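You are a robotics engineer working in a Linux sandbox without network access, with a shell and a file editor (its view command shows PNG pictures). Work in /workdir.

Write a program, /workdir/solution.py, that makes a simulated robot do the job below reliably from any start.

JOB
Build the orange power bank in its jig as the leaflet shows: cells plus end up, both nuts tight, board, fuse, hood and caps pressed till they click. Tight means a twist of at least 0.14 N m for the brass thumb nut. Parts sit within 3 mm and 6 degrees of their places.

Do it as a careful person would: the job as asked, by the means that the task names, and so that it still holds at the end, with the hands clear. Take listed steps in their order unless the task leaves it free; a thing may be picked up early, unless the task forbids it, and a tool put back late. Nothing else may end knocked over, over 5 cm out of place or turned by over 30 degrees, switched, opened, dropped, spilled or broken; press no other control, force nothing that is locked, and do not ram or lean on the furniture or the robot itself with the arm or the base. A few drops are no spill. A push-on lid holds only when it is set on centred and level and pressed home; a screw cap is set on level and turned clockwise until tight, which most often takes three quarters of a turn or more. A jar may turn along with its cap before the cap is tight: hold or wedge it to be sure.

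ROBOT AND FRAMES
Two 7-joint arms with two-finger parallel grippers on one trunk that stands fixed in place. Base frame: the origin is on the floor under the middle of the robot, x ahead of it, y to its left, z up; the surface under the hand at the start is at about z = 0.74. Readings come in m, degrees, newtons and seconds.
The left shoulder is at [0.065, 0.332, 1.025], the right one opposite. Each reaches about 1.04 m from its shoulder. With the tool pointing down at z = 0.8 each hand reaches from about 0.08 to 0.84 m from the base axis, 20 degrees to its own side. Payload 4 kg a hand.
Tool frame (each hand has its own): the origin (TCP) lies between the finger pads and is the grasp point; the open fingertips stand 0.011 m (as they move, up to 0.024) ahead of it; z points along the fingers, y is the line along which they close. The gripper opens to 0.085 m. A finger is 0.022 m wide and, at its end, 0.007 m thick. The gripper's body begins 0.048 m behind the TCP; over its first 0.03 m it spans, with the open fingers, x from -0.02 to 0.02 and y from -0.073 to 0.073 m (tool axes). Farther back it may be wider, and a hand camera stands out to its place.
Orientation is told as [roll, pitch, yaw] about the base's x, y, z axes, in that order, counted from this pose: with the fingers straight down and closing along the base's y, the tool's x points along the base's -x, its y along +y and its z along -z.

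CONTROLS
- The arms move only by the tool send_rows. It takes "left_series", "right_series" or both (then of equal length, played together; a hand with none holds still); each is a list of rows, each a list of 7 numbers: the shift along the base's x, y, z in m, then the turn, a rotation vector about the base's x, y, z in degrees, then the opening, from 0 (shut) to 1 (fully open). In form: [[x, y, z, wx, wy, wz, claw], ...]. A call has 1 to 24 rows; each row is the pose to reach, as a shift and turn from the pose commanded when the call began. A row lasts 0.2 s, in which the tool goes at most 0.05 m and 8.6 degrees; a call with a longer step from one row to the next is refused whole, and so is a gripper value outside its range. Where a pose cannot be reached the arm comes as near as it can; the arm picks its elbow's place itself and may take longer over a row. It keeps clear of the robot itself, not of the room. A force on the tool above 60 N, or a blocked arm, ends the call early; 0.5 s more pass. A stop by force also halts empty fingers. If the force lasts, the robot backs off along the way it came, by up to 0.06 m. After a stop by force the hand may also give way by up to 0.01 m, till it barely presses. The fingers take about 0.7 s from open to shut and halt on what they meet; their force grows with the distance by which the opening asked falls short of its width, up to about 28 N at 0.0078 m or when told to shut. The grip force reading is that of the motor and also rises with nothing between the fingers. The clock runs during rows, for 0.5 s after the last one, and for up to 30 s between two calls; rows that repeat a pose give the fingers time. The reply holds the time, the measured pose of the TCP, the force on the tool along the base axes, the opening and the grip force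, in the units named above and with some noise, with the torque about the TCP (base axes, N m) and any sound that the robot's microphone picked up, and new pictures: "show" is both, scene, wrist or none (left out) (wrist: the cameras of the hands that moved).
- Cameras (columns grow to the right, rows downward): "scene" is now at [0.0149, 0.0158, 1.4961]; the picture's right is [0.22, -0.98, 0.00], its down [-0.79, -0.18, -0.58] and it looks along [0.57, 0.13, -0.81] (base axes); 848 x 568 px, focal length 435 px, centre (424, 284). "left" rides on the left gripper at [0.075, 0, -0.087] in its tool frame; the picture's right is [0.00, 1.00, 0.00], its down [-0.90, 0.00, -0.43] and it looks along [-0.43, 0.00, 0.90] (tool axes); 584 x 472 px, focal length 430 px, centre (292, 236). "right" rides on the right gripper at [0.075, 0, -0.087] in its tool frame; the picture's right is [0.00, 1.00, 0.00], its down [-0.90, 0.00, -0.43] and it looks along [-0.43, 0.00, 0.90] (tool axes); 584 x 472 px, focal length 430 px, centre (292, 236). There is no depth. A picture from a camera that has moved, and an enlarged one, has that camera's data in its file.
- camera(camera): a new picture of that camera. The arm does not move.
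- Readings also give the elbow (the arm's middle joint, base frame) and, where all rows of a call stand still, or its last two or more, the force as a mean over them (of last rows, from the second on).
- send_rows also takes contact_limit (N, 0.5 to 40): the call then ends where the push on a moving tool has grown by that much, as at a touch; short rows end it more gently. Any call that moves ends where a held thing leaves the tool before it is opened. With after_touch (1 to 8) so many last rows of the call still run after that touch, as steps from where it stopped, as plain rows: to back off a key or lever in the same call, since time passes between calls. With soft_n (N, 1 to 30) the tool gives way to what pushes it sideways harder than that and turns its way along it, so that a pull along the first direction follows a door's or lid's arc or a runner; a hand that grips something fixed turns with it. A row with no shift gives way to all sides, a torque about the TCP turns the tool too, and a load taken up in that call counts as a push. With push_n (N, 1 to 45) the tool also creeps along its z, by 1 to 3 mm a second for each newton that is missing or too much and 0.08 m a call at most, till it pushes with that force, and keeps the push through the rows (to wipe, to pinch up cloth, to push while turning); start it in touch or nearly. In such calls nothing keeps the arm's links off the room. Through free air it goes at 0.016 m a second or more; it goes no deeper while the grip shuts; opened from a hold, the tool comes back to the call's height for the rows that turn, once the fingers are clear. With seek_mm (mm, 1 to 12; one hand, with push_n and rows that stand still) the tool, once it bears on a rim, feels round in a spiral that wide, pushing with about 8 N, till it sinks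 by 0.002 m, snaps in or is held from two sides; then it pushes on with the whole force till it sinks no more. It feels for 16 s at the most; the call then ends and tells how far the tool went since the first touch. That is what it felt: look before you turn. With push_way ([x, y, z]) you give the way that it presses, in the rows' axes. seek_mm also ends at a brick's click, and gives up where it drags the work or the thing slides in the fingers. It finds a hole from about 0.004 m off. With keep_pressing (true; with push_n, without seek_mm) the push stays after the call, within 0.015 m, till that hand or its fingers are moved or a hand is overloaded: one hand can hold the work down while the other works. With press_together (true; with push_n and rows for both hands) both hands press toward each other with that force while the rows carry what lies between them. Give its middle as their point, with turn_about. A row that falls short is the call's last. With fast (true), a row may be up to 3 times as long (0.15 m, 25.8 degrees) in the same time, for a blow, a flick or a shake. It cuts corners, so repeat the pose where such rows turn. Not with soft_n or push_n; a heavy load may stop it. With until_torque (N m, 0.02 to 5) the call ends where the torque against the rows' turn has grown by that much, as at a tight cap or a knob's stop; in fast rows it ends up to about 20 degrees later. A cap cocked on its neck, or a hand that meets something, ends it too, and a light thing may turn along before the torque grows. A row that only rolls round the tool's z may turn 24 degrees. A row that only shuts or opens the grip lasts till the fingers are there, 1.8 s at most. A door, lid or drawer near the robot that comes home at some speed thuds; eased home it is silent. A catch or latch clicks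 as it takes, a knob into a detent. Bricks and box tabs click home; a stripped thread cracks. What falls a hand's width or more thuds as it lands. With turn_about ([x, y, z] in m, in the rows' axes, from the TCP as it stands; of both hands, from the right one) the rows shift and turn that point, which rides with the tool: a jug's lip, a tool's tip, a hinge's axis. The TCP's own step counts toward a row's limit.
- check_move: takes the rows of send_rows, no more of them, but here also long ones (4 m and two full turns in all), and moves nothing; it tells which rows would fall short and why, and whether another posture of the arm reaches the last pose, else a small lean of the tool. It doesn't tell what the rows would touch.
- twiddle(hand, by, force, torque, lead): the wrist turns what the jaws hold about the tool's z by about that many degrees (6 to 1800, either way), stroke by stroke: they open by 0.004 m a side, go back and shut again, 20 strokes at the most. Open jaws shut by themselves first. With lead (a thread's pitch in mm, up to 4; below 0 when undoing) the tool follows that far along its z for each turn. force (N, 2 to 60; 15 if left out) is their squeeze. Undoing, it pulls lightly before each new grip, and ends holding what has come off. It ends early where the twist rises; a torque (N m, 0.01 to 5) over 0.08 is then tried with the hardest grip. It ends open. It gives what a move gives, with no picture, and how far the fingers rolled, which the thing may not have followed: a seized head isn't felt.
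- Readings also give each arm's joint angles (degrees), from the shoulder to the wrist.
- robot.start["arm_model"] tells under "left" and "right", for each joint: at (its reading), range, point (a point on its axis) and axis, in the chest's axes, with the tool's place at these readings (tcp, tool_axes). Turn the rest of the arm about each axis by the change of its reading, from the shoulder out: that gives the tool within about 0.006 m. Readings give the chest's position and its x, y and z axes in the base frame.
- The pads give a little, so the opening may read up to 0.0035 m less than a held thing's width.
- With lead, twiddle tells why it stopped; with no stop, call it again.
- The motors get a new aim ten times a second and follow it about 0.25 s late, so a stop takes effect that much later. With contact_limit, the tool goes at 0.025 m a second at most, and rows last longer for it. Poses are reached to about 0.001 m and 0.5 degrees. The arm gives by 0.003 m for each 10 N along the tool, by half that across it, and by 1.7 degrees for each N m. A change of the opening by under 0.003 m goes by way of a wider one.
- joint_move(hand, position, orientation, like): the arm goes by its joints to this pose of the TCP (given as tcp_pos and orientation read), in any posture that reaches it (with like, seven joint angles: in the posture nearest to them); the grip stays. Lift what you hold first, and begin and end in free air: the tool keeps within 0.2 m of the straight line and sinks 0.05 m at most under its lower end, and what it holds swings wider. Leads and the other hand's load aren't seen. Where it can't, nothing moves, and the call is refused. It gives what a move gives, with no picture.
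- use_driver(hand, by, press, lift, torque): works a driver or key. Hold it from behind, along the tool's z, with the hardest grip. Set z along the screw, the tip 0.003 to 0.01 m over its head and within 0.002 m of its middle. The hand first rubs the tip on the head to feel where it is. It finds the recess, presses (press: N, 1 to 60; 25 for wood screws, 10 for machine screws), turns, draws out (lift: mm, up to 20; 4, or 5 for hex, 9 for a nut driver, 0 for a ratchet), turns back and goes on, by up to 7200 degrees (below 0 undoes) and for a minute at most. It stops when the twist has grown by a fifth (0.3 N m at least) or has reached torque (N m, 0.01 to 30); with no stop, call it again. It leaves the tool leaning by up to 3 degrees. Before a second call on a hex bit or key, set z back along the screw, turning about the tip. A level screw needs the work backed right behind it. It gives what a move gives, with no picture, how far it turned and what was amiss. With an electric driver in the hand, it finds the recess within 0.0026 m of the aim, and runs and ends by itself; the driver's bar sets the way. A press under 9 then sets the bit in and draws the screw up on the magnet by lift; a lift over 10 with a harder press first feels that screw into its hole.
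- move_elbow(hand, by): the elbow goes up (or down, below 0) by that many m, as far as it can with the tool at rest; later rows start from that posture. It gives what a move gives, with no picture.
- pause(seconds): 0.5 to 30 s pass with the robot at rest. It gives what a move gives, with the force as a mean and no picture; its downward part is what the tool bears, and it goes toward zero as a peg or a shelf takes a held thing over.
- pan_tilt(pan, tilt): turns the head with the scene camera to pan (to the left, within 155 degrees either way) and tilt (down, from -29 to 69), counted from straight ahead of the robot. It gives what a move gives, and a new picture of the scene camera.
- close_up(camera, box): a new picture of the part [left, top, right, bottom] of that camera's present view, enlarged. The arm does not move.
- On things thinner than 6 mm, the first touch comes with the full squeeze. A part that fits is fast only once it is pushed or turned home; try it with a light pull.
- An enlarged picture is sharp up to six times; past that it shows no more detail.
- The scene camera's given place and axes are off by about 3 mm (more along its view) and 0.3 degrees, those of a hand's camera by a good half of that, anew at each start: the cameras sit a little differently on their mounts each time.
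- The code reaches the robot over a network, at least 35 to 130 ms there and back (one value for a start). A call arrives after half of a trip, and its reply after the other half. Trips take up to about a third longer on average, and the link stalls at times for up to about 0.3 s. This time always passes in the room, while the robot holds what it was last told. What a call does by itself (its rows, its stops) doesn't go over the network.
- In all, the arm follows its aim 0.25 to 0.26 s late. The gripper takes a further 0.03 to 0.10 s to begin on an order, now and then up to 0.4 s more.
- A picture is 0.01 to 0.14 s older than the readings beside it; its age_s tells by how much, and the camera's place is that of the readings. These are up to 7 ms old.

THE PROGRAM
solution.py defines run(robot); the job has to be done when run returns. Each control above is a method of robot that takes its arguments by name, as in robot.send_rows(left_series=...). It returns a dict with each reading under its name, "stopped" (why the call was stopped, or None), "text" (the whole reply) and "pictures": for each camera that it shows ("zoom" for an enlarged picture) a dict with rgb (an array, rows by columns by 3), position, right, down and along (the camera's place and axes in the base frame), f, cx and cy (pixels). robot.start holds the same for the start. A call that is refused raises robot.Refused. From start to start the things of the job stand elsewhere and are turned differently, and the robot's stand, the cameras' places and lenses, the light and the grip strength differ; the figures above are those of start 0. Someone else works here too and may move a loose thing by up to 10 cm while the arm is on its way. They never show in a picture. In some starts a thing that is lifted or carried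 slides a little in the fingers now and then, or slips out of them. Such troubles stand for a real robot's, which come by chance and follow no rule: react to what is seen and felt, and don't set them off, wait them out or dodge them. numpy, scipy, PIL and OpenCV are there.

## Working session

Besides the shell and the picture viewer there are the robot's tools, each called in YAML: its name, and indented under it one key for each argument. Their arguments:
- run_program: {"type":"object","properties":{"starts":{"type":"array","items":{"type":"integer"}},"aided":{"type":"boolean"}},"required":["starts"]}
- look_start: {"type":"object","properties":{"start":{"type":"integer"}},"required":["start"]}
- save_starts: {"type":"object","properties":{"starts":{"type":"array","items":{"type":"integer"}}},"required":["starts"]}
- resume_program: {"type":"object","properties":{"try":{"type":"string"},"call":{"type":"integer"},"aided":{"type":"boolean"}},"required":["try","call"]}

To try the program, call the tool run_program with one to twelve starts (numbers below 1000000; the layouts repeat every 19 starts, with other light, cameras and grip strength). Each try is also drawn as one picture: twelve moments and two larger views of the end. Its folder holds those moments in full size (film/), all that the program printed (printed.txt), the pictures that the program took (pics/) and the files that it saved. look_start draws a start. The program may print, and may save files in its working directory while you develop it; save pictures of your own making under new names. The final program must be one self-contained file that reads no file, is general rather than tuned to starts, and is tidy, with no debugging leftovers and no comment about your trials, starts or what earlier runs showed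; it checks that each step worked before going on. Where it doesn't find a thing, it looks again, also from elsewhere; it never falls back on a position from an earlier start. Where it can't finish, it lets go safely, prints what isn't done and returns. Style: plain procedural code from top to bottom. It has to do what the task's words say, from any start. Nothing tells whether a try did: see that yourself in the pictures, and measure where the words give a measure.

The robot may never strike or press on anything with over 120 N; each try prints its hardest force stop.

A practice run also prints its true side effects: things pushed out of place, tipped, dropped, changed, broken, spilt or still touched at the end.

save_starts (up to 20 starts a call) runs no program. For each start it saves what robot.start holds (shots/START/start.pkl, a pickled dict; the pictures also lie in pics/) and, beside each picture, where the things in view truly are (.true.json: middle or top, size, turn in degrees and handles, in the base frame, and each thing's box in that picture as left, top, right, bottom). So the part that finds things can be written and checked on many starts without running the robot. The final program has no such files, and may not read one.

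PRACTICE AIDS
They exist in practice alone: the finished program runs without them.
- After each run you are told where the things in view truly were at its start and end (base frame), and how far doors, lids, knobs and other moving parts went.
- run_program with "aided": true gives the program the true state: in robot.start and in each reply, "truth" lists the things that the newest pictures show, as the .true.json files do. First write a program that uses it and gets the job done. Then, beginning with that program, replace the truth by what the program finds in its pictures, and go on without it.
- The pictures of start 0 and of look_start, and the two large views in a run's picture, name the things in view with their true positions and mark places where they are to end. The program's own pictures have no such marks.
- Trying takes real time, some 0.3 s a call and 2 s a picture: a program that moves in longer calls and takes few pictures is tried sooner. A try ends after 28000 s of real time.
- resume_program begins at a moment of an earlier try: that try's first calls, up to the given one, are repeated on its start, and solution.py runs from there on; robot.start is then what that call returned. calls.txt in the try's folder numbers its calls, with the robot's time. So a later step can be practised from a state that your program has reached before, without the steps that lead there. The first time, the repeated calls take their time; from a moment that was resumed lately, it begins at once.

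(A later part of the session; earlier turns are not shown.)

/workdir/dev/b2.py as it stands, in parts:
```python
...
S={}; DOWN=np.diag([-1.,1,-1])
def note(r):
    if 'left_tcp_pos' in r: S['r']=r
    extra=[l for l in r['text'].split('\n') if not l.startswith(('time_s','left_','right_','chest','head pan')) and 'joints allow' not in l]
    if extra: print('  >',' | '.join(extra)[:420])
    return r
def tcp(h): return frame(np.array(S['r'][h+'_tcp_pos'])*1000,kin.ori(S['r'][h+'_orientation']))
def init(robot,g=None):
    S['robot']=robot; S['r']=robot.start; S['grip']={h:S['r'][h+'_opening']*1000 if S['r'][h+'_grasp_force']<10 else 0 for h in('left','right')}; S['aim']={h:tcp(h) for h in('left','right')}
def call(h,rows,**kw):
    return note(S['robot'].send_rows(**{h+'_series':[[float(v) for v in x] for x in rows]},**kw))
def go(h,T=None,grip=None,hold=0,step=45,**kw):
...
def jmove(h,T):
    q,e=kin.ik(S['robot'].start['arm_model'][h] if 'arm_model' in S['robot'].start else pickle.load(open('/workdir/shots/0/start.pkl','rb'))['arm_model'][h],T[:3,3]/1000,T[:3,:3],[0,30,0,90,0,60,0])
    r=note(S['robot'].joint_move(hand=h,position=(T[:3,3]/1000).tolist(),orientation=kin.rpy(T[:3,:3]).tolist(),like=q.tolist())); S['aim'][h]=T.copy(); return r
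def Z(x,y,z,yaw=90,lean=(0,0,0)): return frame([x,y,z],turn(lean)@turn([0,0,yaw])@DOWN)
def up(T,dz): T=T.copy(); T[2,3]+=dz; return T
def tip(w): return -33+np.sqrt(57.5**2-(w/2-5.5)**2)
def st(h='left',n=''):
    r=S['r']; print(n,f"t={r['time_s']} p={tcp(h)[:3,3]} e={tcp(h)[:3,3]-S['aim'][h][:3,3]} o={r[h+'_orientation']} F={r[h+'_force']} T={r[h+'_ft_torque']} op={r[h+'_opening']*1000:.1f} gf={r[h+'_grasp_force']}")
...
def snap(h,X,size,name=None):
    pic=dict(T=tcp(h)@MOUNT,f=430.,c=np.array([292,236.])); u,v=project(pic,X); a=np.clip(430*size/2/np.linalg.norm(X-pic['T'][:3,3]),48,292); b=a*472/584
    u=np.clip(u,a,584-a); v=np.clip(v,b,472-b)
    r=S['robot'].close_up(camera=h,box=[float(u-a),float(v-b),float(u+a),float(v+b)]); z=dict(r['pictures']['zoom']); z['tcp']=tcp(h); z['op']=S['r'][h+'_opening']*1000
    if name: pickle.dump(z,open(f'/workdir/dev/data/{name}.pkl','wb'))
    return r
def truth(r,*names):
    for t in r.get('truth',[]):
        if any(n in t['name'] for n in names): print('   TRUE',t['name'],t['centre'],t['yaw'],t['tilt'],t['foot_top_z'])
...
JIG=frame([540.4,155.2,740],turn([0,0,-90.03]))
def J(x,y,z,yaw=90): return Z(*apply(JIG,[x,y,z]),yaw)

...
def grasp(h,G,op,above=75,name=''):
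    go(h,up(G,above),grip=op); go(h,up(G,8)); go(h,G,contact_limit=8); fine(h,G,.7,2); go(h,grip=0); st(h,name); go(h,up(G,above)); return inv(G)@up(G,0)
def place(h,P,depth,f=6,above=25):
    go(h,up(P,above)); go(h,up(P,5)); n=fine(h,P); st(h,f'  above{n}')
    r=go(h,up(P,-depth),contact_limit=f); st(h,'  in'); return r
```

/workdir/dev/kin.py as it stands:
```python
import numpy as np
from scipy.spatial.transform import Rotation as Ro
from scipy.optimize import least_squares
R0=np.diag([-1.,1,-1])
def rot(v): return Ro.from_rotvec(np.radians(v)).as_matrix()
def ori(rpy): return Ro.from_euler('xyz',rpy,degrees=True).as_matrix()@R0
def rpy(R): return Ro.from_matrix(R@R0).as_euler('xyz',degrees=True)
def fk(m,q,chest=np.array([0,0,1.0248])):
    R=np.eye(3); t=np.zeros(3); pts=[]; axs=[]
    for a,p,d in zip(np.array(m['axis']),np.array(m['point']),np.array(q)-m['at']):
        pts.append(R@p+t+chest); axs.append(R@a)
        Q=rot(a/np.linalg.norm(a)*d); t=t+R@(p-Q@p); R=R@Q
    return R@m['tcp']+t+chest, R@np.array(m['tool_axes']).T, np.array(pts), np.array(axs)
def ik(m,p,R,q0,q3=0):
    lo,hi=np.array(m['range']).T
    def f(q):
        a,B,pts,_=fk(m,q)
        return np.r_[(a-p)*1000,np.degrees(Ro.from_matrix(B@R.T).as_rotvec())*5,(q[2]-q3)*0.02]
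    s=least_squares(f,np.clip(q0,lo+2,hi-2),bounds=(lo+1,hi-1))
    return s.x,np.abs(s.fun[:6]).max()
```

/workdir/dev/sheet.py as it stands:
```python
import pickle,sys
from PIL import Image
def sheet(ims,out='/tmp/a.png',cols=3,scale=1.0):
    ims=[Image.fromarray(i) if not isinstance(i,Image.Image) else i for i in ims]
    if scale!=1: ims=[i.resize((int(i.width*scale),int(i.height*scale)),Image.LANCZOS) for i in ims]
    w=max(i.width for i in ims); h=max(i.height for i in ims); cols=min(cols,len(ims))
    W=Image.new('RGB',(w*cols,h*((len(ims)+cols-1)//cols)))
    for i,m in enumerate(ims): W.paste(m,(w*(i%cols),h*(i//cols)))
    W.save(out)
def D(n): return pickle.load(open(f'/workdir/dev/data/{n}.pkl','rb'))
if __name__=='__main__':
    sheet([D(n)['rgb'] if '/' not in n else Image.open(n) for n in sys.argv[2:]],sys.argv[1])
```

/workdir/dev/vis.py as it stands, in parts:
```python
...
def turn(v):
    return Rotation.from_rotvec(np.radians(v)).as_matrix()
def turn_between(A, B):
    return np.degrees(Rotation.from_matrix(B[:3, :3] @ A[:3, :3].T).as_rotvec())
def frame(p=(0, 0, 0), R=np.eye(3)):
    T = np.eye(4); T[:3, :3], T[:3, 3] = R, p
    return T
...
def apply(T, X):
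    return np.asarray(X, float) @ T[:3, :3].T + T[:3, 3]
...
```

View /tmp/a.png

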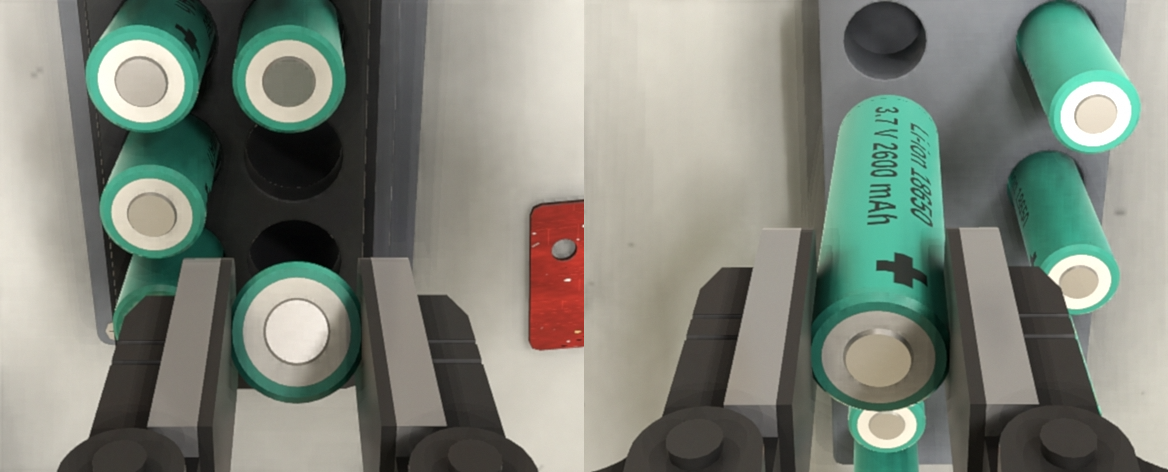

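```bash
cd /workdir; cat >> dev/b2.py <<'E'

def over(h,T,z):
    A=tcp(h); A[2,3]=max(z,A[2,3]); go(h,A); B=T.copy(); B[2,3]=A[2,3]; go(h,B)
E
cat > solution.py <<'E'
import sys,os; sys.path.insert(0,'/workdir/dev')
from b2 import *
h='left'
def run(robot):
    init(robot); st(h,'start')
    P=J(-12,-12,48+52+2.5+24.3,90); over(h,P,925); place(h,P,25); go(h,grip=26); go(h,up(P,45))
    G=Z(630,439,805-18,90,(15,0,0))@frame([0,0,-24.3])
    grasp(h,G,29,name='cell7')
    P=frame(apply(JIG,[-36,-12,48+47+2.5]),G[:3,:3])@frame([0,0,-24.3]); over(h,P,925)
    r=place(h,P,21); go(h,grip=26); go(h,up(P,45))
    truth(snap(h,apply(JIG,[0,0,70]),160,'cells8'),'cell')
    G=Z(452,-18.8,743+tip(49),-83.8)
    jmove(h,up(G,110)); grasp(h,G,62,110,'spacer'); snap(h,apply(tcp(h),[0,0,20]),170,'spacer_h')
    P=J(0,0,85+3+tip(49),-90); place(h,P,30); truth(snap(h,apply(JIG,[0,0,70]),160,'spacer_at'),'spacer'); go(h,grip=60); go(h,up(P,60)); truth(snap(h,apply(JIG,[0,0,70]),160,'spacer_in'),'spacer')
E
```

```text
(no output)
```

resume_program:
  try: "011_start0"
  call: 98
  aided: true

```text
start 0: the program ran to its end; ended at 181 s after 45 calls; force stops 0; side effects: none; picture: runs/014_start0/film.png
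truly, at the start (base frame, m): teal cell middle [0.686, 0.39, 0.775], turned -130.0 degrees; teal cell middle [0.686, 0.35, 0.775], turned -93.0 degrees; teal cell middle [0.686, 0.31, 0.775], turned -56.0 degrees; teal cell middle [0.686, 0.27, 0.775], turned -19.0 degrees; teal cell middle [0.63, 0.439, 0.772], turned 158.0 degrees; teal cell middle [0.644, 0.35, 0.775], turned 55.0 degrees; teal cell middle [0.644, 0.31, 0.775], turned 92.0 degrees; teal cell middle [0.644, 0.27, 0.775], turned 129.0 degrees; white cell spacer middle [0.451, -0.019, 0.746], turned -84.0 degrees; red contact plate middle [0.399, 0.218, 0.748], turned -175.0 degrees; brass thumb nut middle [0.738, 0.125, 0.745], turned 82.0 degrees; brass thumb nut middle [0.642, -0.118, 0.745], turned -170.0 degrees; blue control board middle [0.564, 0.338, 0.757], turned -79.0 degrees; yellow fuse middle [0.477, -0.097, 0.743], turned -20.0 degrees; orange hood middle [0.682, -0.002, 0.771], turned -86.0 degrees; blue button cap middle [0.654, 0.14, 0.746], turned -62.0 degrees
truly, at the end (base frame, m): teal cell middle [0.552, 0.192, 0.78], turned -126.0 degrees; teal cell middle [0.552, 0.168, 0.78], turned -95.0 degrees; teal cell middle [0.552, 0.143, 0.78], turned -56.0 degrees; teal cell middle [0.552, 0.119, 0.78], turned -17.0 degrees; teal cell middle [0.528, 0.191, 0.78], turned 160.0 degrees; teal cell middle [0.528, 0.167, 0.78], turned 57.0 degrees; teal cell middle [0.527, 0.143, 0.78], turned 94.0 degrees; teal cell middle [0.528, 0.119, 0.78], turned 121.0 degrees; white cell spacer middle [0.54, 0.155, 0.807], turned -90.0 degrees; red contact plate middle [0.399, 0.218, 0.748], turned -175.0 degrees; brass thumb nut middle [0.738, 0.125, 0.745], turned 82.0 degrees; brass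 thumb nut middle [0.642, -0.118, 0.745], turned -170.0 degrees; blue control board middle [0.564, 0.338, 0.757], turned -79.0 degrees; yellow fuse middle [0.477, -0.097, 0.743], turned -20.0 degrees; orange hood middle [0.682, -0.002, 0.771], turned -86.0 degrees; blue button cap middle [0.654, 0.14, 0.746], turned -62.0 degrees
start t=125.6 p=[644.7 349.5 895.8] e=[0. 0. 0.] o=[0.0, 0.2, 89.9] F=[-0.1, 0.5, -1.2] T=[0.0, -0.04, 0.01] op=17.8 gf=28.3
  above3 t=132.9 p=[528.3 167.3 867.5] e=[-0.1  0.1  0.7] o=[0.0, 0.1, 89.9] F=[-0.2, 0.1, -0.1] T=[0.0, 0.0, 0.03] op=17.8 gf=27.6
  in t=134.5 p=[528.2 166.6 841.5] e=[-0.2 -0.6 -0.3] o=[0.0, 0.1, 89.9] F=[-0.1, -0.1, -0.3] T=[-0.02, -0.02, 0.05] op=17.8 gf=27.5
cell7 t=142.7 p=[630.3 431.6 810.1] e=[ 0.3 -1.1 -0.4] o=[-0.1, -15.1, 90.4] F=[-0.5, -1.2, 1.1] T=[-0.02, 0.0, 0.02] op=18.1 gf=27.4
  above1 t=148.8 p=[528.6 184.9 861.6] e=[ 0.2 -0.   0.6] o=[-0.2, -15.0, 90.0] F=[0.8, 0.0, -0.9] T=[0.0, -0.01, 0.01] op=18.1 gf=28.3
  in t=150.2 p=[527.3 184.5 841.4] e=[-1.1 -0.4  1.4] o=[0.0, -14.9, 90.4] F=[1.8, 0.3, -0.4] T=[0.03, -0.15, 0.01] op=18.1 gf=27.1
   TRUE teal cell [0.552, 0.192, 0.78] -126.0 0 [0.748, 0.813]
   TRUE teal cell [0.551, 0.168, 0.78] -95.0 0 [0.748, 0.813]
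   TRUE teal cell [0.551, 0.143, 0.78] -56.0 0 [0.748, 0.813]
   TRUE teal cell [0.551, 0.119, 0.78] -17.0 0 [0.748, 0.813]
   TRUE teal cell [0.528, 0.191, 0.78] 160.0 0 [0.748, 0.813]
   TRUE teal cell [0.528, 0.167, 0.78] 56.0 0 [0.748, 0.813]
   TRUE teal cell [0.527, 0.143, 0.78] 94.0 0 [0.748, 0.813]
   TRUE teal cell [0.527, 0.119, 0.78] 121.0 0 [0.748, 0.813]
   TRUE white cell spacer [0.451, -0.019, 0.746] -84.0 0 [0.74, 0.751]
spacer t=169.8 p=[452.  -18.9 764.7] e=[ 0.  -0.1  0.4] o=[0.3, 0.2, -83.8] F=[0.8, 0.1, 3.2] T=[0.0, -0.06, -0.03] op=48.6 gf=27.3
  above3 t=176.9 p=[541.2 155.4 850.3] e=[0.8 0.2 1. ] o=[0.2, -0.2, -90.0] F=[0.6, -0.4, -0.8] T=[-0.01, 0.0, -0.02] op=48.6 gf=28.0
  > stopped in row 1 (left hand): the force on the tool changed by as much as was asked; the commanded pose now lies on the row's line, as far along as the tool got
  in t=178.9 p=[540.8 155.3 826.6] e=[0.4 0.1 7.3] o=[0.1, 0.3, -90.0] F=[-1.4, 0.0, 0.3] T=[0.02, -0.01, 0.03] op=48.6 gf=27.8
   TRUE white cell spacer [0.541, 0.155, 0.808] -90.0 0 [0.802, 0.813]
   TRUE white cell spacer [0.54, 0.155, 0.807] -90.0 5 [0.799, 0.815]
```

```bash
cd /workdir/dev; python sheet.py /tmp/a.png cells8 spacer_at spacer_in; tail -3 ../runs/014*/calls.txt
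```

```text
141 180.1 s send_rows
142 181.1 s send_rows
143 181.2 s close_up
```

View /tmp/a.png

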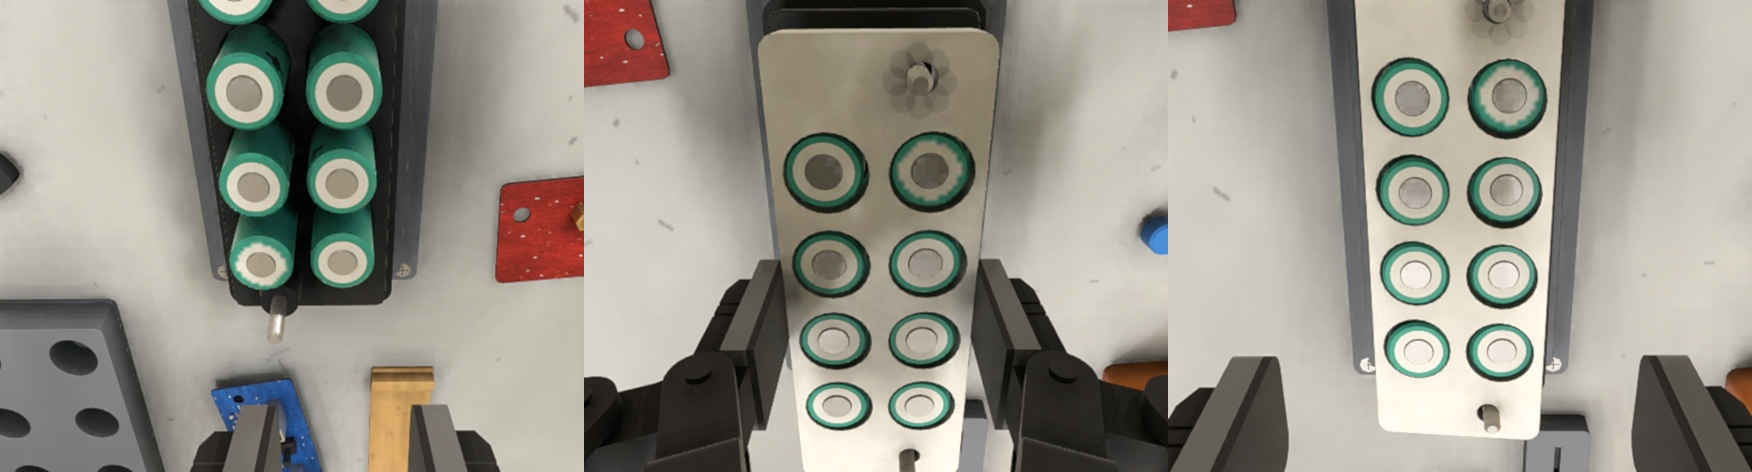

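```bash
cd /workdir; cat > solution.py <<'E'
import sys,os; sys.path.insert(0,'/workdir/dev')
from b2 import *
h='left'
def run(robot):
    init(robot); st(h,'start')
    G=frame([399.6,218.2,740],turn([0,0,-174.7]))@frame([0,-7,2.4+24.4],turn([0,0,0])@DOWN)
    over(h,G,900); grasp(h,G,24,110,'plate')
    P=J(0,-7,85+2.4+24.4,-90); over(h,P,890); place(h,P,20); truth(snap(h,apply(JIG,[0,0,70]),160,'plate_at'),'plate','spacer'); go(h,grip=24); go(h,up(P,60)); truth(snap(h,apply(JIG,[0,0,70]),160,'plate_in'),'plate','spacer')
    G=Z(738.6,125.3,742.5+24.3,90)
    jmove(h,up(G,130)); grasp(h,G,32,120,'nut')
    P=J(-57,9,85+2.5+24.3,90); place(h,P,12,4); truth(snap(h,apply(tcp(h),[0,0,20]),80,'nut_on'),'nut')
    for i in range(4):
        r=note(robot.twiddle(hand=h,by=720,force=15,torque=0.2,lead=1.0)); st(h,'tw'); truth(snap(h,apply(tcp(h),[0,0,20]),80,f'nut_tw{i}'),'nut','plate','spacer')
        print({k:v for k,v in r.items() if not k.startswith(('left','right','text','truth','pict','chest'))})
        if r['stopped']: break
E
```

```text
(no output)
```

resume_program:
  try: "014_start0"
  call: 143
  aided: true

```text
start 0: the program ran to its end; ended at 346 s after 42 calls; force stops 0; side effects: bank nut1 is still touched; picture: runs/015_start0/film.png
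truly, at the start (base frame, m): teal cell middle [0.686, 0.39, 0.775], turned -130.0 degrees; teal cell middle [0.686, 0.35, 0.775], turned -93.0 degrees; teal cell middle [0.686, 0.31, 0.775], turned -56.0 degrees; teal cell middle [0.686, 0.27, 0.775], turned -19.0 degrees; teal cell middle [0.63, 0.439, 0.772], turned 158.0 degrees; teal cell middle [0.644, 0.35, 0.775], turned 55.0 degrees; teal cell middle [0.644, 0.31, 0.775], turned 92.0 degrees; teal cell middle [0.644, 0.27, 0.775], turned 129.0 degrees; white cell spacer middle [0.451, -0.019, 0.746], turned -84.0 degrees; red contact plate middle [0.399, 0.218, 0.748], turned -175.0 degrees; brass thumb nut middle [0.738, 0.125, 0.745], turned 82.0 degrees; brass thumb nut middle [0.642, -0.118, 0.745], turned -170.0 degrees; blue control board middle [0.564, 0.338, 0.757], turned -79.0 degrees; yellow fuse middle [0.477, -0.097, 0.743], turned -20.0 degrees; orange hood middle [0.682, -0.002, 0.771], turned -86.0 degrees; blue button cap middle [0.654, 0.14, 0.746], turned -62.0 degrees
truly, at the end (base frame, m): teal cell middle [0.527, 0.191, 0.78], turned 162.0 degrees; teal cell middle [0.527, 0.167, 0.78], turned 56.0 degrees; white cell spacer middle [0.539, 0.155, 0.807], turned -90.0 degrees; red contact plate middle [0.54, 0.154, 0.821], turned -90.0 degrees; brass thumb nut middle [0.549, 0.212, 0.822], turned -52.0 degrees; brass thumb nut middle [0.642, -0.118, 0.745], turned -170.0 degrees; blue control board middle [0.564, 0.338, 0.757], turned -79.0 degrees; yellow fuse middle [0.477, -0.097, 0.743], turned -20.0 degrees; orange hood middle [0.682, -0.002, 0.771], turned -86.0 degrees; blue button cap middle [0.654, 0.14, 0.746], turned -62.0 degrees; black dust cap middle [0.539,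 0.001, 0.746], turned -174.0 degrees; black dust cap middle [0.659, 0.194, 0.746], turned -148.0 degrees; black cell case middle [0.54, 0.155, 0.783], turned -90.0 degrees; power bank leaflet middle [0.874, 0.155, 0.873], turned -90.0 degrees; red press pad middle [0.54, -0.29, 0.744], turned 0.0 degrees; red press pad middle [0.54, -0.203, 0.744], turned 0.0 degrees
1, -89.8] F=[-0.6, 0.6, 0.4] T=[0.02, -0.01, -0.01] op=13.9 gf=28.0
  > stopped in row 1 (left hand): the force on the tool changed by as much as was asked; the commanded pose now lies on the row's line, as far along as the tool got
  in t=207.0 p=[532.9 155.3 839.3] e=[-0.5  0.1  7.5] o=[0.0, 0.0, -90.3] F=[0.1, -0.1, 1.2] T=[0.05, 0.03, 0.04] op=13.9 gf=28.1
   TRUE white cell spacer [0.54, 0.155, 0.807] -90.0 0 [0.802, 0.813]
   TRUE red contact plate [0.539, 0.155, 0.821] -90.0 0 [0.813, 0.829]
   TRUE white cell spacer [0.54, 0.155, 0.807] -90.0 0 [0.802, 0.813]
   TRUE red contact plate [0.539, 0.155, 0.821] -90.0 0 [0.813, 0.829]
nut t=227.4 p=[738.5 125.7 766. ] e=[-0.1  0.4 -0.8] o=[-0.4, 0.0, 90.0] F=[0.1, 0.6, -0.2] T=[-0.01, -0.01, -0.02] op=19.5 gf=27.9
  above3 t=234.9 p=[549.8 212.3 851.4] e=[ 0.4  0.1 -0.4] o=[0.3, 0.0, 90.1] F=[0.0, 0.2, -0.8] T=[0.01, 0.07, 0.03] op=19.5 gf=27.6
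  > stopped in row 1 (left hand): the force on the tool changed by as much as was asked; the commanded pose now lies on the row's line, as far along as the tool got
  in t=236.1 p=[549.1 212.9 845.7] e=[-0.3  0.7  5.9] o=[0.2, 0.0, 90.0] F=[-0.4, 0.3, 0.8] T=[0.0, -0.07, -0.01] op=19.5 gf=27.7
   TRUE brass thumb nut [0.549, 0.212, 0.825] 81.0 0 [0.82, 0.83]
   TRUE brass thumb nut [0.642, -0.118, 0.745] -170.0 0 [0.74, 0.75]
  > fingers rolled: 720.0 | strokes: 6
tw t=294.4 p=[549.2 211.4 848.7] e=[-0.2 -0.8  8.9] o=[0.8, 0.4, 89.9] F=[-0.3, 0.7, 0.2] T=[0.03, -0.01, 0.01] op=30.6 gf=0.0
   TRUE white cell spacer [0.539, 0.154, 0.807] -90.0 0 [0.802, 0.813]
   TRUE red contact plate [0.54, 0.154, 0.821] -90.0 0 [0.813, 0.829]
   TRUE brass thumb nut [0.549, 0.212, 0.823] 80.0 0 [0.818, 0.828]
   TRUE brass thumb nut [0.642, -0.118, 0.745] -170.0 0 [0.74, 0.75]
{'stopped': None, 'time_s': 294.4, 'head pan, tilt': [12.5, 54.5], 'fingers rolled': 720.0, 'strokes': 6}
  > fingers rolled: 490.0 | strokes: 4 | stopped: the grip shut on nothing
tw t=345.3 p=[548.8 211.1 850.9] e=[-0.6 -1.1 11.1] o=[0.8, -0.4, 139.6] F=[0.3, 0.2, 1.3] T=[0.03, -0.01, 0.01] op=0.1 gf=22.5
   TRUE white cell spacer [0.539, 0.155, 0.807] -90.0 0 [0.802, 0.813]
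   TRUE red contact plate [0.54, 0.154, 0.821] -90.0 0 [0.813, 0.829]
   TRUE brass thumb nut [0.549, 0.212, 0.822] -52.0 0 [0.817, 0.827]
   TRUE brass thumb nut [0.642, -0.118, 0.745] -170.0 0 [0.74, 0.75]
{'stopped': 'the grip shut on nothing', 'time_s': 345.3, 'head pan, tilt': [12.5, 54.5], 'fingers rolled': 490.0, 'strokes': 4}
```

```bash
cd /workdir/dev; python sheet.py /tmp/a.png plate_at plate_in nut_tw2; tail -12 ../runs/015*/calls.txt; cut -c1-400 ../runs/015*/printed.txt | head -30
```

```text
174 230.8 s send_rows
175 231.6 s send_rows
176 232.4 s send_rows
177 233.2 s send_rows
178 234.1 s send_rows
179 234.9 s send_rows
180 236.1 s send_rows
181 236.2 s close_up
182 294.4 s twiddle
183 294.6 s close_up
184 345.3 s twiddle
185 345.4 s close_up
start t=184.9 p=[539.6 154.7 906.6] e=[0. 0. 0.] o=[-0.4, 0.0, -90.2] F=[-0.8, 0.9, 0.2] T=[-0.02, 0.03, 0.03] op=60.4 gf=0.2
plate t=195.6 p=[398.4 225.6 766.4] e=[-0.6  0.4 -0.4] o=[-0.1, 0.2, -175.0] F=[-0.2, -0.7, 1.5] T=[0.08, -0.02, -0.02] op=13.9 gf=27.8
  above3 t=205.4 p=[533.6 154.4 851.3] e=[ 0.2 -0.8 -0.5] o=[0.0, -0.1, -89.8] F=[-0.6, 0.6, 0.4] T=[0.02, -0.01, -0.01] op=13.9 gf=28.0
  > stopped in row 1 (left hand): the force on the tool changed by as much as was asked; the commanded pose now lies on the row's line, as far along as the tool got
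  in t=207.0 p=[532.9 155.3 839.3] e=[-0.5  0.1  7.5] o=[0.0, 0.0, -90.3] F=[0.1, -0.1, 1.2] T=[0.05, 0.03, 0.04] op=13.9 gf=28.1
   TRUE white cell spacer [0.54, 0.155, 0.807] -90.0 0 [0.802, 0.813]
   TRUE red contact plate [0.539, 0.155, 0.821] -90.0 0 [0.813, 0.829]
   TRUE white cell spacer [0.54, 0.155, 0.807] -90.0 0 [0.802, 0.813]
   TRUE red contact plate [0.539, 0.155, 0.821] -90.0 0 [0.813, 0.829]
nut t=227.4 p=[738.5 125.7 766. ] e=[-0.1  0.4 -0.8] o=[-0.4, 0.0, 90.0] F=[0.1, 0.6, -0.2] T=[-0.01, -0.01, -0.02] op=19.5 gf=27.9
  above3 t=234.9 p=[549.8 212.3 851.4] e=[ 0.4  0.1 -0.4] o=[0.3, 0.0, 90.1] F=[0.0, 0.2, -0.8] T=[0.01, 0.07, 0.03] op=19.5 gf=27.6
  > stopped in row 1 (left hand): the force on the tool changed by as much as was asked; the commanded pose now lies on the row's line, as far along as the tool got
  in t=236.1 p=[549.1 212.9 845.7] e=[-0.3  0.7  5.9] o=[0.2, 0.0, 90.0] F=[-0.4, 0.3, 0.8] T=[0.0, -0.07, -0.01] op=19.5 gf=27.7
   TRUE brass thumb nut [0.549, 0.212, 0.825] 81.0 0 [0.82, 0.83]
   TRUE brass thumb nut [0.642, -0.118, 0.745] -170.0 0 [0.74, 0.75]
  > fingers rolled: 720.0 | strokes: 6
tw t=294.4 p=[549.2 211.4 848.7] e=[-0.2 -0.8  8.9] o=[0.8, 0.4, 89.9] F=[-0.3, 0.7, 0.2] T=[0.03, -0.01, 0.01] op=30.6 gf=0.0
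   TRUE white cell spacer [0.539, 0.154, 0.807] -90.0 0 [0.802, 0.813]
   TRUE red contact plate [0.54, 0.154, 0.821] -90.0 0 [0.813, 0.829]
   TRUE brass thumb nut [0.549, 0.212, 0.823] 80.0 0 [0.818, 0.828]
   TRUE brass thumb nut [0.642, -0.118, 0.745] -170.0 0 [0.74, 0.75]
{'stopped': None, 'time_s': 294.4, 'head pan, tilt': [12.5, 54.5], 'fingers rolled': 720.0, 'strokes': 6}
  > fingers rolled: 490.0 | strokes: 4 | stopped: the grip shut on nothing
tw t=345.3 p=[548.8 211.1 850.9] e=[-0.6 -1.1 11.1] o=[0.8, -0.4, 139.6] F=[0.3, 0.2, 1.3] T=[0.03, -0.01, 0.01] op=0.1 gf=22.5
   TRUE white cell spacer [0.539, 0.155, 0.807] -90.0 0 [0.802, 0.813]
   TRUE red contact plate [0.54, 0.154, 0.821] -90.0 0 [0.813, 0.829]
   TRUE brass thumb nut [0.549, 0.212, 0.822] -52.0 0 [0.817, 0.827]
   TRUE brass thumb nut [0.642, -0.118, 0.745] -170.0 0 [0.74, 0.75]
{'stopped': 'the grip shut on nothing', 'time_s': 345.3, 'head pan, tilt': [12.5, 54.5], 'fingers rolled': 490.0, 'strokes': 4}
```

View /tmp/a.png

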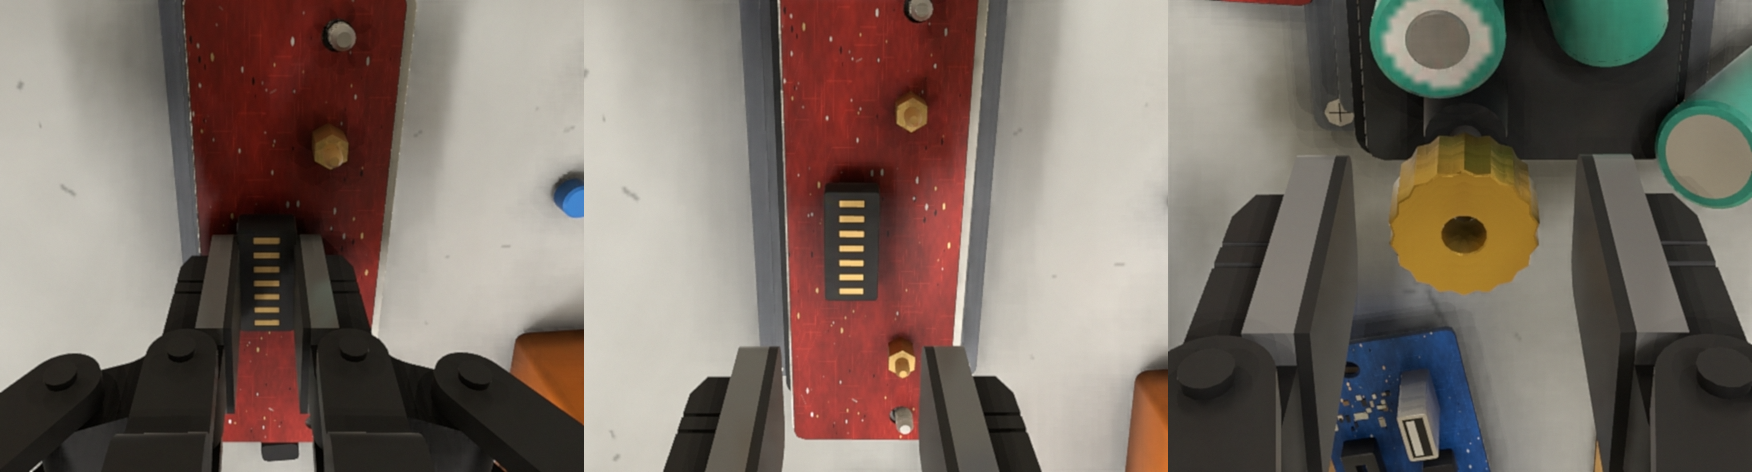

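```bash
cd /workdir; cat > solution.py <<'E'
import sys,os; sys.path.insert(0,'/workdir/dev')
from b2 import *
h='left'
def roll(yaw,grip,pos=None,step=23,pre=None,**kw):
    A=tcp(h); T=Z(0,0,0,yaw); w=turn_between(A,T); n=int(np.ceil(abs(w[2])/step))
    z=A[:3,2]; a=w@z
    rows=[[0,0,0,0,0,0,grip/85]]+[[0,0,0,*(z*a*i/n),grip/85] for i in range(1,n+1)]
    return call(h,rows,**kw)
def run(robot):
    init(robot); st(h,'start')
    c=apply(JIG,[-57,9,0]); z=845.7
    for i in range(30):
        roll(90+42,26)
        zz=max(z-0.23*i,818.5+24.3)
        go(h,Z(c[0],c[1],zz,90+42),grip=26)
        r=roll(90-42,0,until_torque=0.1); st(h,f's{i}')
        if i%4==3 or r['stopped']: truth(snap(h,apply(tcp(h),[0,0,20]),80,f'nut_tw{i}'),'nut')
        if r['stopped']: break
    for i in range(6):
        zt=tcp(h)[:3,2]
        r=call(h,[[0,0,0,*(zt*1.5*k),0] for k in (1,2,2,2,2)]); st(h,'tq')
E
```

```text
(no output)
```

resume_program:
  try: "015_start0"
  call: 181
  aided: true

```text
start 0: the program ran to its end; ended at 382 s after 91 calls; force stops 0; side effects: bank nut1 is still touched; picture: runs/016_start0/film.png
truly, at the start (base frame, m): teal cell middle [0.686, 0.39, 0.775], turned -130.0 degrees; teal cell middle [0.686, 0.35, 0.775], turned -93.0 degrees; teal cell middle [0.686, 0.31, 0.775], turned -56.0 degrees; teal cell middle [0.686, 0.27, 0.775], turned -19.0 degrees; teal cell middle [0.63, 0.439, 0.772], turned 158.0 degrees; teal cell middle [0.644, 0.35, 0.775], turned 55.0 degrees; teal cell middle [0.644, 0.31, 0.775], turned 92.0 degrees; teal cell middle [0.644, 0.27, 0.775], turned 129.0 degrees; white cell spacer middle [0.451, -0.019, 0.746], turned -84.0 degrees; red contact plate middle [0.399, 0.218, 0.748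], turned -175.0 degrees; brass thumb nut middle [0.738, 0.125, 0.745], turned 82.0 degrees; brass thumb nut middle [0.642, -0.118, 0.745], turned -170.0 degrees; blue control board middle [0.564, 0.338, 0.757], turned -79.0 degrees; yellow fuse middle [0.477, -0.097, 0.743], turned -20.0 degrees; orange hood middle [0.682, -0.002, 0.771], turned -86.0 degrees; blue button cap middle [0.654, 0.14, 0.746], turned -62.0 degrees
truly, at the end (base frame, m): teal cell middle [0.552, 0.192, 0.78], turned -126.0 degrees; teal cell middle [0.552, 0.168, 0.78], turned -96.0 degrees; teal cell middle [0.551, 0.144, 0.78], turned -57.0 degrees; teal cell middle [0.551, 0.119, 0.78], turned -16.0 degrees; teal cell middle [0.528, 0.192, 0.78], turned 159.0 degrees; teal cell middle [0.528, 0.168, 0.78], turned 55.0 degrees; teal cell middle [0.528, 0.144, 0.78], turned 98.0 degrees; teal cell middle [0.528, 0.12, 0.78], turned 124.0 degrees; white cell spacer middle [0.539, 0.156, 0.807], turned -90.0 degrees; red contact plate middle [0.54, 0.156, 0.821], turned -90.0 degrees; brass thumb nut middle [0.549, 0.212, 0.82], turned 69.0 degrees; brass thumb nut middle [0.642, -0.118, 0.745], turned -170.0 degrees; blue control board middle [0.564, 0.338, 0.757], turned -79.0 degrees; yellow fuse middle [0.477, -0.097, 0.743], turned -20.0 degrees; orange hood middle [0.682, -0.002, 0.771], turned -86.0 degrees; blue button cap middle [0.654, 0.14, 0.746], turned -62.0 degrees
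.04, 0.02, 0.01] op=20.1 gf=27.9
s17 t=331.2 p=[549.2 212.4 842.8] e=[-0.2  0.2  0. ] o=[0.2, -0.2, 47.7] F=[-0.4, -0.7, 0.3] T=[0.01, -0.04, 0.01] op=19.9 gf=28.3
s18 t=336.4 p=[548.8 212.2 841.8] e=[-0.6  0.  -1. ] o=[0.2, -0.3, 47.7] F=[-0.8, -1.8, 0.3] T=[-0.02, -0.05, 0.0] op=19.8 gf=28.1
s19 t=341.9 p=[549.3 212.1 843. ] e=[-0.1 -0.1  0.2] o=[0.1, -0.2, 47.3] F=[-2.8, -2.3, -1.0] T=[-0.01, 0.05, 0.02] op=20.2 gf=28.0
   TRUE brass thumb nut [0.55, 0.213, 0.821] -160.0 0 [0.816, 0.826]
   TRUE brass thumb nut [0.642, -0.118, 0.745] -170.0 0 [0.74, 0.75]
s20 t=347.3 p=[549.2 212.1 842.5] e=[-0.2 -0.1 -0.3] o=[0.5, 0.1, 47.8] F=[-0.5, -0.2, 0.4] T=[0.07, 0.02, -0.08] op=20.1 gf=28.3
s21 t=352.8 p=[549.8 211.9 843.1] e=[ 0.4 -0.3  0.3] o=[0.5, 0.2, 47.9] F=[-3.3, 0.4, 0.4] T=[0.04, 0.08, 0.04] op=19.9 gf=27.8
s22 t=357.7 p=[548.5 212.6 842.5] e=[-0.9  0.4 -0.3] o=[0.3, 0.0, 47.6] F=[-0.5, -1.8, -0.4] T=[-0.06, -0.06, 0.05] op=19.6 gf=27.9
s23 t=362.6 p=[549.2 211.8 843.3] e=[-0.2 -0.4  0.5] o=[0.0, 0.2, 47.8] F=[-2.5, -1.3, 0.4] T=[0.03, 0.11, 0.02] op=20.1 gf=28.1
   TRUE brass thumb nut [0.55, 0.212, 0.82] -136.0 0 [0.815, 0.825]
   TRUE brass thumb nut [0.642, -0.118, 0.745] -170.0 0 [0.74, 0.75]
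s24 t=367.7 p=[549.2 211.7 842.9] e=[-0.2 -0.5  0.1] o=[0.0, 0.1, 48.0] F=[-3.7, -1.0, 0.7] T=[0.04, 0.08, -0.03] op=20.2 gf=27.6
  > stopped in row 5 (left hand): the torque grew by the amount asked; the commanded pose is now the measured one
s25 t=372.6 p=[548.7 212.7 842.4] e=[-0.7  0.5 -0.4] o=[0.3, -0.8, 72.1] F=[0.8, 0.1, 0.3] T=[-0.04, 0.06, -0.07] op=19.6 gf=28.0
   TRUE brass thumb nut [0.549, 0.212, 0.82] 84.0 0 [0.815, 0.825]
   TRUE brass thumb nut [0.642, -0.118, 0.745] -170.0 0 [0.74, 0.75]
tq t=374.3 p=[548.8 212.7 842.4] e=[-0.6  0.5 -0.4] o=[0.4, -0.8, 69.4] F=[0.0, -0.6, -0.9] T=[0.03, 0.01, 0.06] op=19.6 gf=27.9
tq t=375.9 p=[548.9 212.7 842.4] e=[-0.5  0.5 -0.4] o=[0.3, -0.8, 66.4] F=[0.5, 0.4, 0.2] T=[0.04, -0.02, 0.04] op=19.6 gf=27.4
tq t=377.5 p=[548.5 212.9 842.4] e=[-0.9  0.7 -0.4] o=[0.3, -0.9, 63.3] F=[1.5, 0.6, 0.3] T=[0.02, -0.08, 0.08] op=19.6 gf=27.7
tq t=379.1 p=[548.6 212.7 842.4] e=[-0.8  0.5 -0.4] o=[0.2, -0.9, 60.2] F=[0.5, -0.1, 0.6] T=[0.02, 0.0, 0.06] op=19.6 gf=27.5
tq t=380.7 p=[548.8 212.8 842.4] e=[-0.6  0.6 -0.4] o=[0.5, -0.6, 57.3] F=[0.1, 0.1, 2.8] T=[-0.02, -0.03, 0.06] op=19.6 gf=27.9
tq t=382.3 p=[548.8 212.7 842.4] e=[-0.6  0.5 -0.4] o=[0.4, -0.7, 54.4] F=[0.5, 0.2, 0.7] T=[0.03, -0.01, 0.12] op=19.6 gf=27.4
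```

```bash
cd /workdir/dev; tail -12 ../runs/016*/calls.txt; cut -c1-200 ../runs/016*/printed.txt | grep -v "0.642, -0.118" | head -40
```

```text
261 365.6 s send_rows
262 367.7 s send_rows
263 369.7 s send_rows
264 370.5 s send_rows
265 372.6 s send_rows
266 372.7 s close_up
267 374.3 s send_rows
268 375.9 s send_rows
269 377.5 s send_rows
270 379.1 s send_rows
271 380.7 s send_rows
272 382.3 s send_rows
start t=236.1 p=[549.4 212.1 845.6] e=[0. 0. 0.] o=[0.2, 0.0, 89.9] F=[-1.5, 0.7, 0.1] T=[-0.01, -0.06, 0.02] op=19.6 gf=27.2
s0 t=240.8 p=[548.7 210.7 845.3] e=[-0.7 -1.5 -0.4] o=[0.2, -0.3, 47.5] F=[-2.6, 0.1, 2.0] T=[0.07, 0.1, 0.0] op=19.9 gf=27.7
s1 t=246.4 p=[548.9 212.5 845.1] e=[-0.5  0.3 -0.4] o=[-0.2, -0.2, 47.9] F=[-0.7, 1.0, -0.2] T=[0.05, -0.08, -0.01] op=20.1 gf=27.7
s2 t=251.5 p=[549.9 211.8 845.2] e=[ 0.5 -0.4 -0. ] o=[0.4, -0.4, 47.8] F=[-1.9, -1.0, -0.1] T=[0.02, 0.08, 0.02] op=19.9 gf=27.7
s3 t=256.4 p=[549.7 212.4 845. ] e=[ 0.3  0.2 -0. ] o=[0.2, -0.4, 47.9] F=[-1.3, -1.5, 0.5] T=[-0.02, -0.06, -0.04] op=19.5 gf=27.7
   TRUE brass thumb nut [0.549, 0.213, 0.824] 105.0 0 [0.819, 0.829]
s4 t=261.5 p=[549.2 213.1 844.1] e=[-0.2  0.9 -0.7] o=[-0.1, 0.1, 47.6] F=[0.1, 0.1, 0.4] T=[0.03, -0.02, 0.0] op=20.0 gf=27.5
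s5 t=266.3 p=[548.4 211.5 844.5] e=[-1.  -0.7 -0.1] o=[0.0, 0.1, 47.8] F=[-2.4, 0.0, 2.6] T=[0.07, 0.01, -0.03] op=20.0 gf=28.2
s6 t=271.2 p=[548.9 212.5 844. ] e=[-0.5  0.3 -0.3] o=[0.0, 0.0, 47.5] F=[-0.2, -0.9, 0.3] T=[0.05, -0.02, 0.01] op=19.5 gf=28.1
s7 t=276.2 p=[549.3 212.4 842.9] e=[-0.1  0.2 -1.2] o=[-0.3, 0.1, 47.9] F=[-1.7, -1.1, -0.6] T=[0.15, 0.11, -0.01] op=19.4 gf=27.8
   TRUE brass thumb nut [0.549, 0.212, 0.823] 129.0 0 [0.818, 0.828]
s8 t=282.1 p=[549.1 211.4 843.7] e=[-0.3 -0.8 -0.2] o=[0.1, -0.4, 48.0] F=[-1.0, 0.7, -1.1] T=[0.14, 0.03, -0.03] op=20.0 gf=27.4
s9 t=287.7 p=[549.4 212.9 842. ] e=[-0.   0.7 -1.6] o=[0.0, -0.4, 47.5] F=[-0.8, -2.7, -0.3] T=[-0.07, -0.04, -0.02] op=20.0 gf=27.5
s10 t=292.8 p=[549.  212.4 843.4] e=[-0.4  0.2  0. ] o=[-0.2, 0.0, 48.1] F=[-1.5, -1.3, -0.6] T=[-0.08, 0.05, 0.01] op=19.8 gf=27.9
s11 t=297.9 p=[549.1 211.9 843.2] e=[-0.3 -0.3  0. ] o=[0.1, 0.1, 47.7] F=[-1.7, -1.9, 0.8] T=[0.06, 0.01, -0.02] op=19.6 gf=27.4
   TRUE brass thumb nut [0.55, 0.213, 0.823] 153.0 0 [0.817, 0.828]
s12 t=303.8 p=[549.5 211.8 842.5] e=[ 0.1 -0.4 -0.4] o=[0.2, 0.0, 47.8] F=[0.8, 1.0, -0.1] T=[-0.02, 0.02, 0.01] op=20.0 gf=27.6
s13 t=309.7 p=[549.8 213.5 842.7] e=[ 0.4  1.3 -0.1] o=[-0.2, 0.5, 47.9] F=[-1.0, 1.7, 0.5] T=[0.06, -0.04, 0.02] op=20.2 gf=27.8
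s14 t=315.4 p=[548.4 211.8 842.3] e=[-1.  -0.4 -0.5] o=[-0.2, 0.0, 48.0] F=[0.2, 1.3, -1.3] T=[0.13, 0.01, 0.02] op=19.7 gf=28.2
s15 t=321.0 p=[550.1 212.5 842.3] e=[ 0.7  0.3 -0.5] o=[0.1, -0.2, 48.0] F=[-2.8, -1.5, 0.1] T=[0.01, 0.02, 0.0] op=19.5 gf=27.6
   TRUE brass thumb nut [0.55, 0.212, 0.822] 176.0 0 [0.817, 0.827]
s16 t=326.3 p=[549.5 211.8 842.5] e=[ 0.1 -0.4 -0.3] o=[0.1, -0.1, 47.5] F=[-1.7, -1.0, -0.3] T=[0.04, 0.02, 0.01] op=20.1 gf=27.9
s17 t=331.2 p=[549.2 212.4 842.8] e=[-0.2  0.2  0. ] o=[0.2, -0.2, 47.7] F=[-0.4, -0.7, 0.3] T=[0.01, -0.04, 0.01] op=19.9 gf=28.3
s18 t=336.4 p=[548.8 212.2 841.8] e=[-0.6  0.  -1. ] o=[0.2, -0.3, 47.7] F=[-0.8, -1.8, 0.3] T=[-0.02, -0.05, 0.0] op=19.8 gf=28.1
s19 t=341.9 p=[549.3 212.1 843. ] e=[-0.1 -0.1  0.2] o=[0.1, -0.2, 47.3] F=[-2.8, -2.3, -1.0] T=[-0.01, 0.05, 0.02] op=20.2 gf=28.0
   TRUE brass thumb nut [0.55, 0.213, 0.821] -160.0 0 [0.816, 0.826]
s20 t=347.3 p=[549.2 212.1 842.5] e=[-0.2 -0.1 -0.3] o=[0.5, 0.1, 47.8] F=[-0.5, -0.2, 0.4] T=[0.07, 0.02, -0.08] op=20.1 gf=28.3
s21 t=352.8 p=[549.8 211.9 843.1] e=[ 0.4 -0.3  0.3] o=[0.5, 0.2, 47.9] F=[-3.3, 0.4, 0.4] T=[0.04, 0.08, 0.04] op=19.9 gf=27.8
s22 t=357.7 p=[548.5 212.6 842.5] e=[-0.9  0.4 -0.3] o=[0.3, 0.0, 47.6] F=[-0.5, -1.8, -0.4] T=[-0.06, -0.06, 0.05] op=19.6 gf=27.9
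s23 t=362.6 p=[549.2 211.8 843.3] e=[-0.2 -0.4  0.5] o=[0.0, 0.2, 47.8] F=[-2.5, -1.3, 0.4] T=[0.03, 0.11, 0.02] op=20.1 gf=28.1
   TRUE brass thumb nut [0.55, 0.212, 0.82] -136.0 0 [0.815, 0.825]
s24 t=367.7 p=[549.2 211.7 842.9] e=[-0.2 -0.5  0.1] o=[0.0, 0.1, 48.0] F=[-3.7, -1.0, 0.7] T=[0.04, 0.08, -0.03] op=20.2 gf=27.6
  > stopped in row 5 (left hand): the torque grew by the amount asked; the commanded pose is now the measured one
s25 t=372.6 p=[548.7 212.7 842.4] e=[-0.7  0.5 -0.4] o=[0.3, -0.8, 72.1] F=[0.8, 0.1, 0.3] T=[-0.04, 0.06, -0.07] op=19.6 gf=28.0
   TRUE brass thumb nut [0.549, 0.212, 0.82] 84.0 0 [0.815, 0.825]
tq t=374.3 p=[548.8 212.7 842.4] e=[-0.6  0.5 -0.4] o=[0.4, -0.8, 69.4] F=[0.0, -0.6, -0.9] T=[0.03, 0.01, 0.06] op=19.6 gf=27.9
tq t=375.9 p=[548.9 212.7 842.4] e=[-0.5  0.5 -0.4] o=[0.3, -0.8, 66.4] F=[0.5, 0.4, 0.2] T=[0.04, -0.02, 0.04] op=19.6 gf=27.4
tq t=377.5 p=[548.5 212.9 842.4] e=[-0.9  0.7 -0.4] o=[0.3, -0.9, 63.3] F=[1.5, 0.6, 0.3] T=[0.02, -0.08, 0.08] op=19.6 gf=27.7
tq t=379.1 p=[548.6 212.7 842.4] e=[-0.8  0.5 -0.4] o=[0.2, -0.9, 60.2] F=[0.5, -0.1, 0.6] T=[0.02, 0.0, 0.06] op=19.6 gf=27.5
tq t=380.7 p=[548.8 212.8 842.4] e=[-0.6  0.6 -0.4] o=[0.5, -0.6, 57.3] F=[0.1, 0.1, 2.8] T=[-0.02, -0.03, 0.06] op=19.6 gf=27.9
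```

```bash
cd /workdir; cat >> dev/b2.py <<'E'
def roll(h,yaw,grip,step=23,hold=0,**kw):
    A=tcp(h); T=Z(0,0,0,yaw); w=turn_between(A,T); n=int(np.ceil(abs(w[2])/step))
    z=A[:3,2]; a=w@z; S['grip'][h]=grip
    rows=[[0,0,0,0,0,0,grip/85]]+[[0,0,0,*(z*a*i/n),grip/85] for i in range(1,n+1)]
    return call(h,rows+[rows[-1]]*hold,**kw)
E
cat > solution.py <<'E'
import sys,os; sys.path.insert(0,'/workdir/dev')
from b2 import *
h='left'
def run(robot):
    init(robot); st(h,'start')
    c=apply(JIG,[-57,9,0])
    for j in range(2):
        roll(h,90+42,26); go(h,Z(c[0],c[1],842.8,90+42),grip=26); r=call(h,[[0]*7]*4); st(h,'shut')
        for i in range(1,13):
            r=roll(h,132-7*i,0,hold=3); st(h,f's{i}')
            if i%4==0:
                print([(t['yaw'],t['foot_top_z']) for t in snap(h,apply(tcp(h),[0,0,20]),80)['truth'] if 'nut' in t['name']][:1])
E
```

```text
(no output)
```

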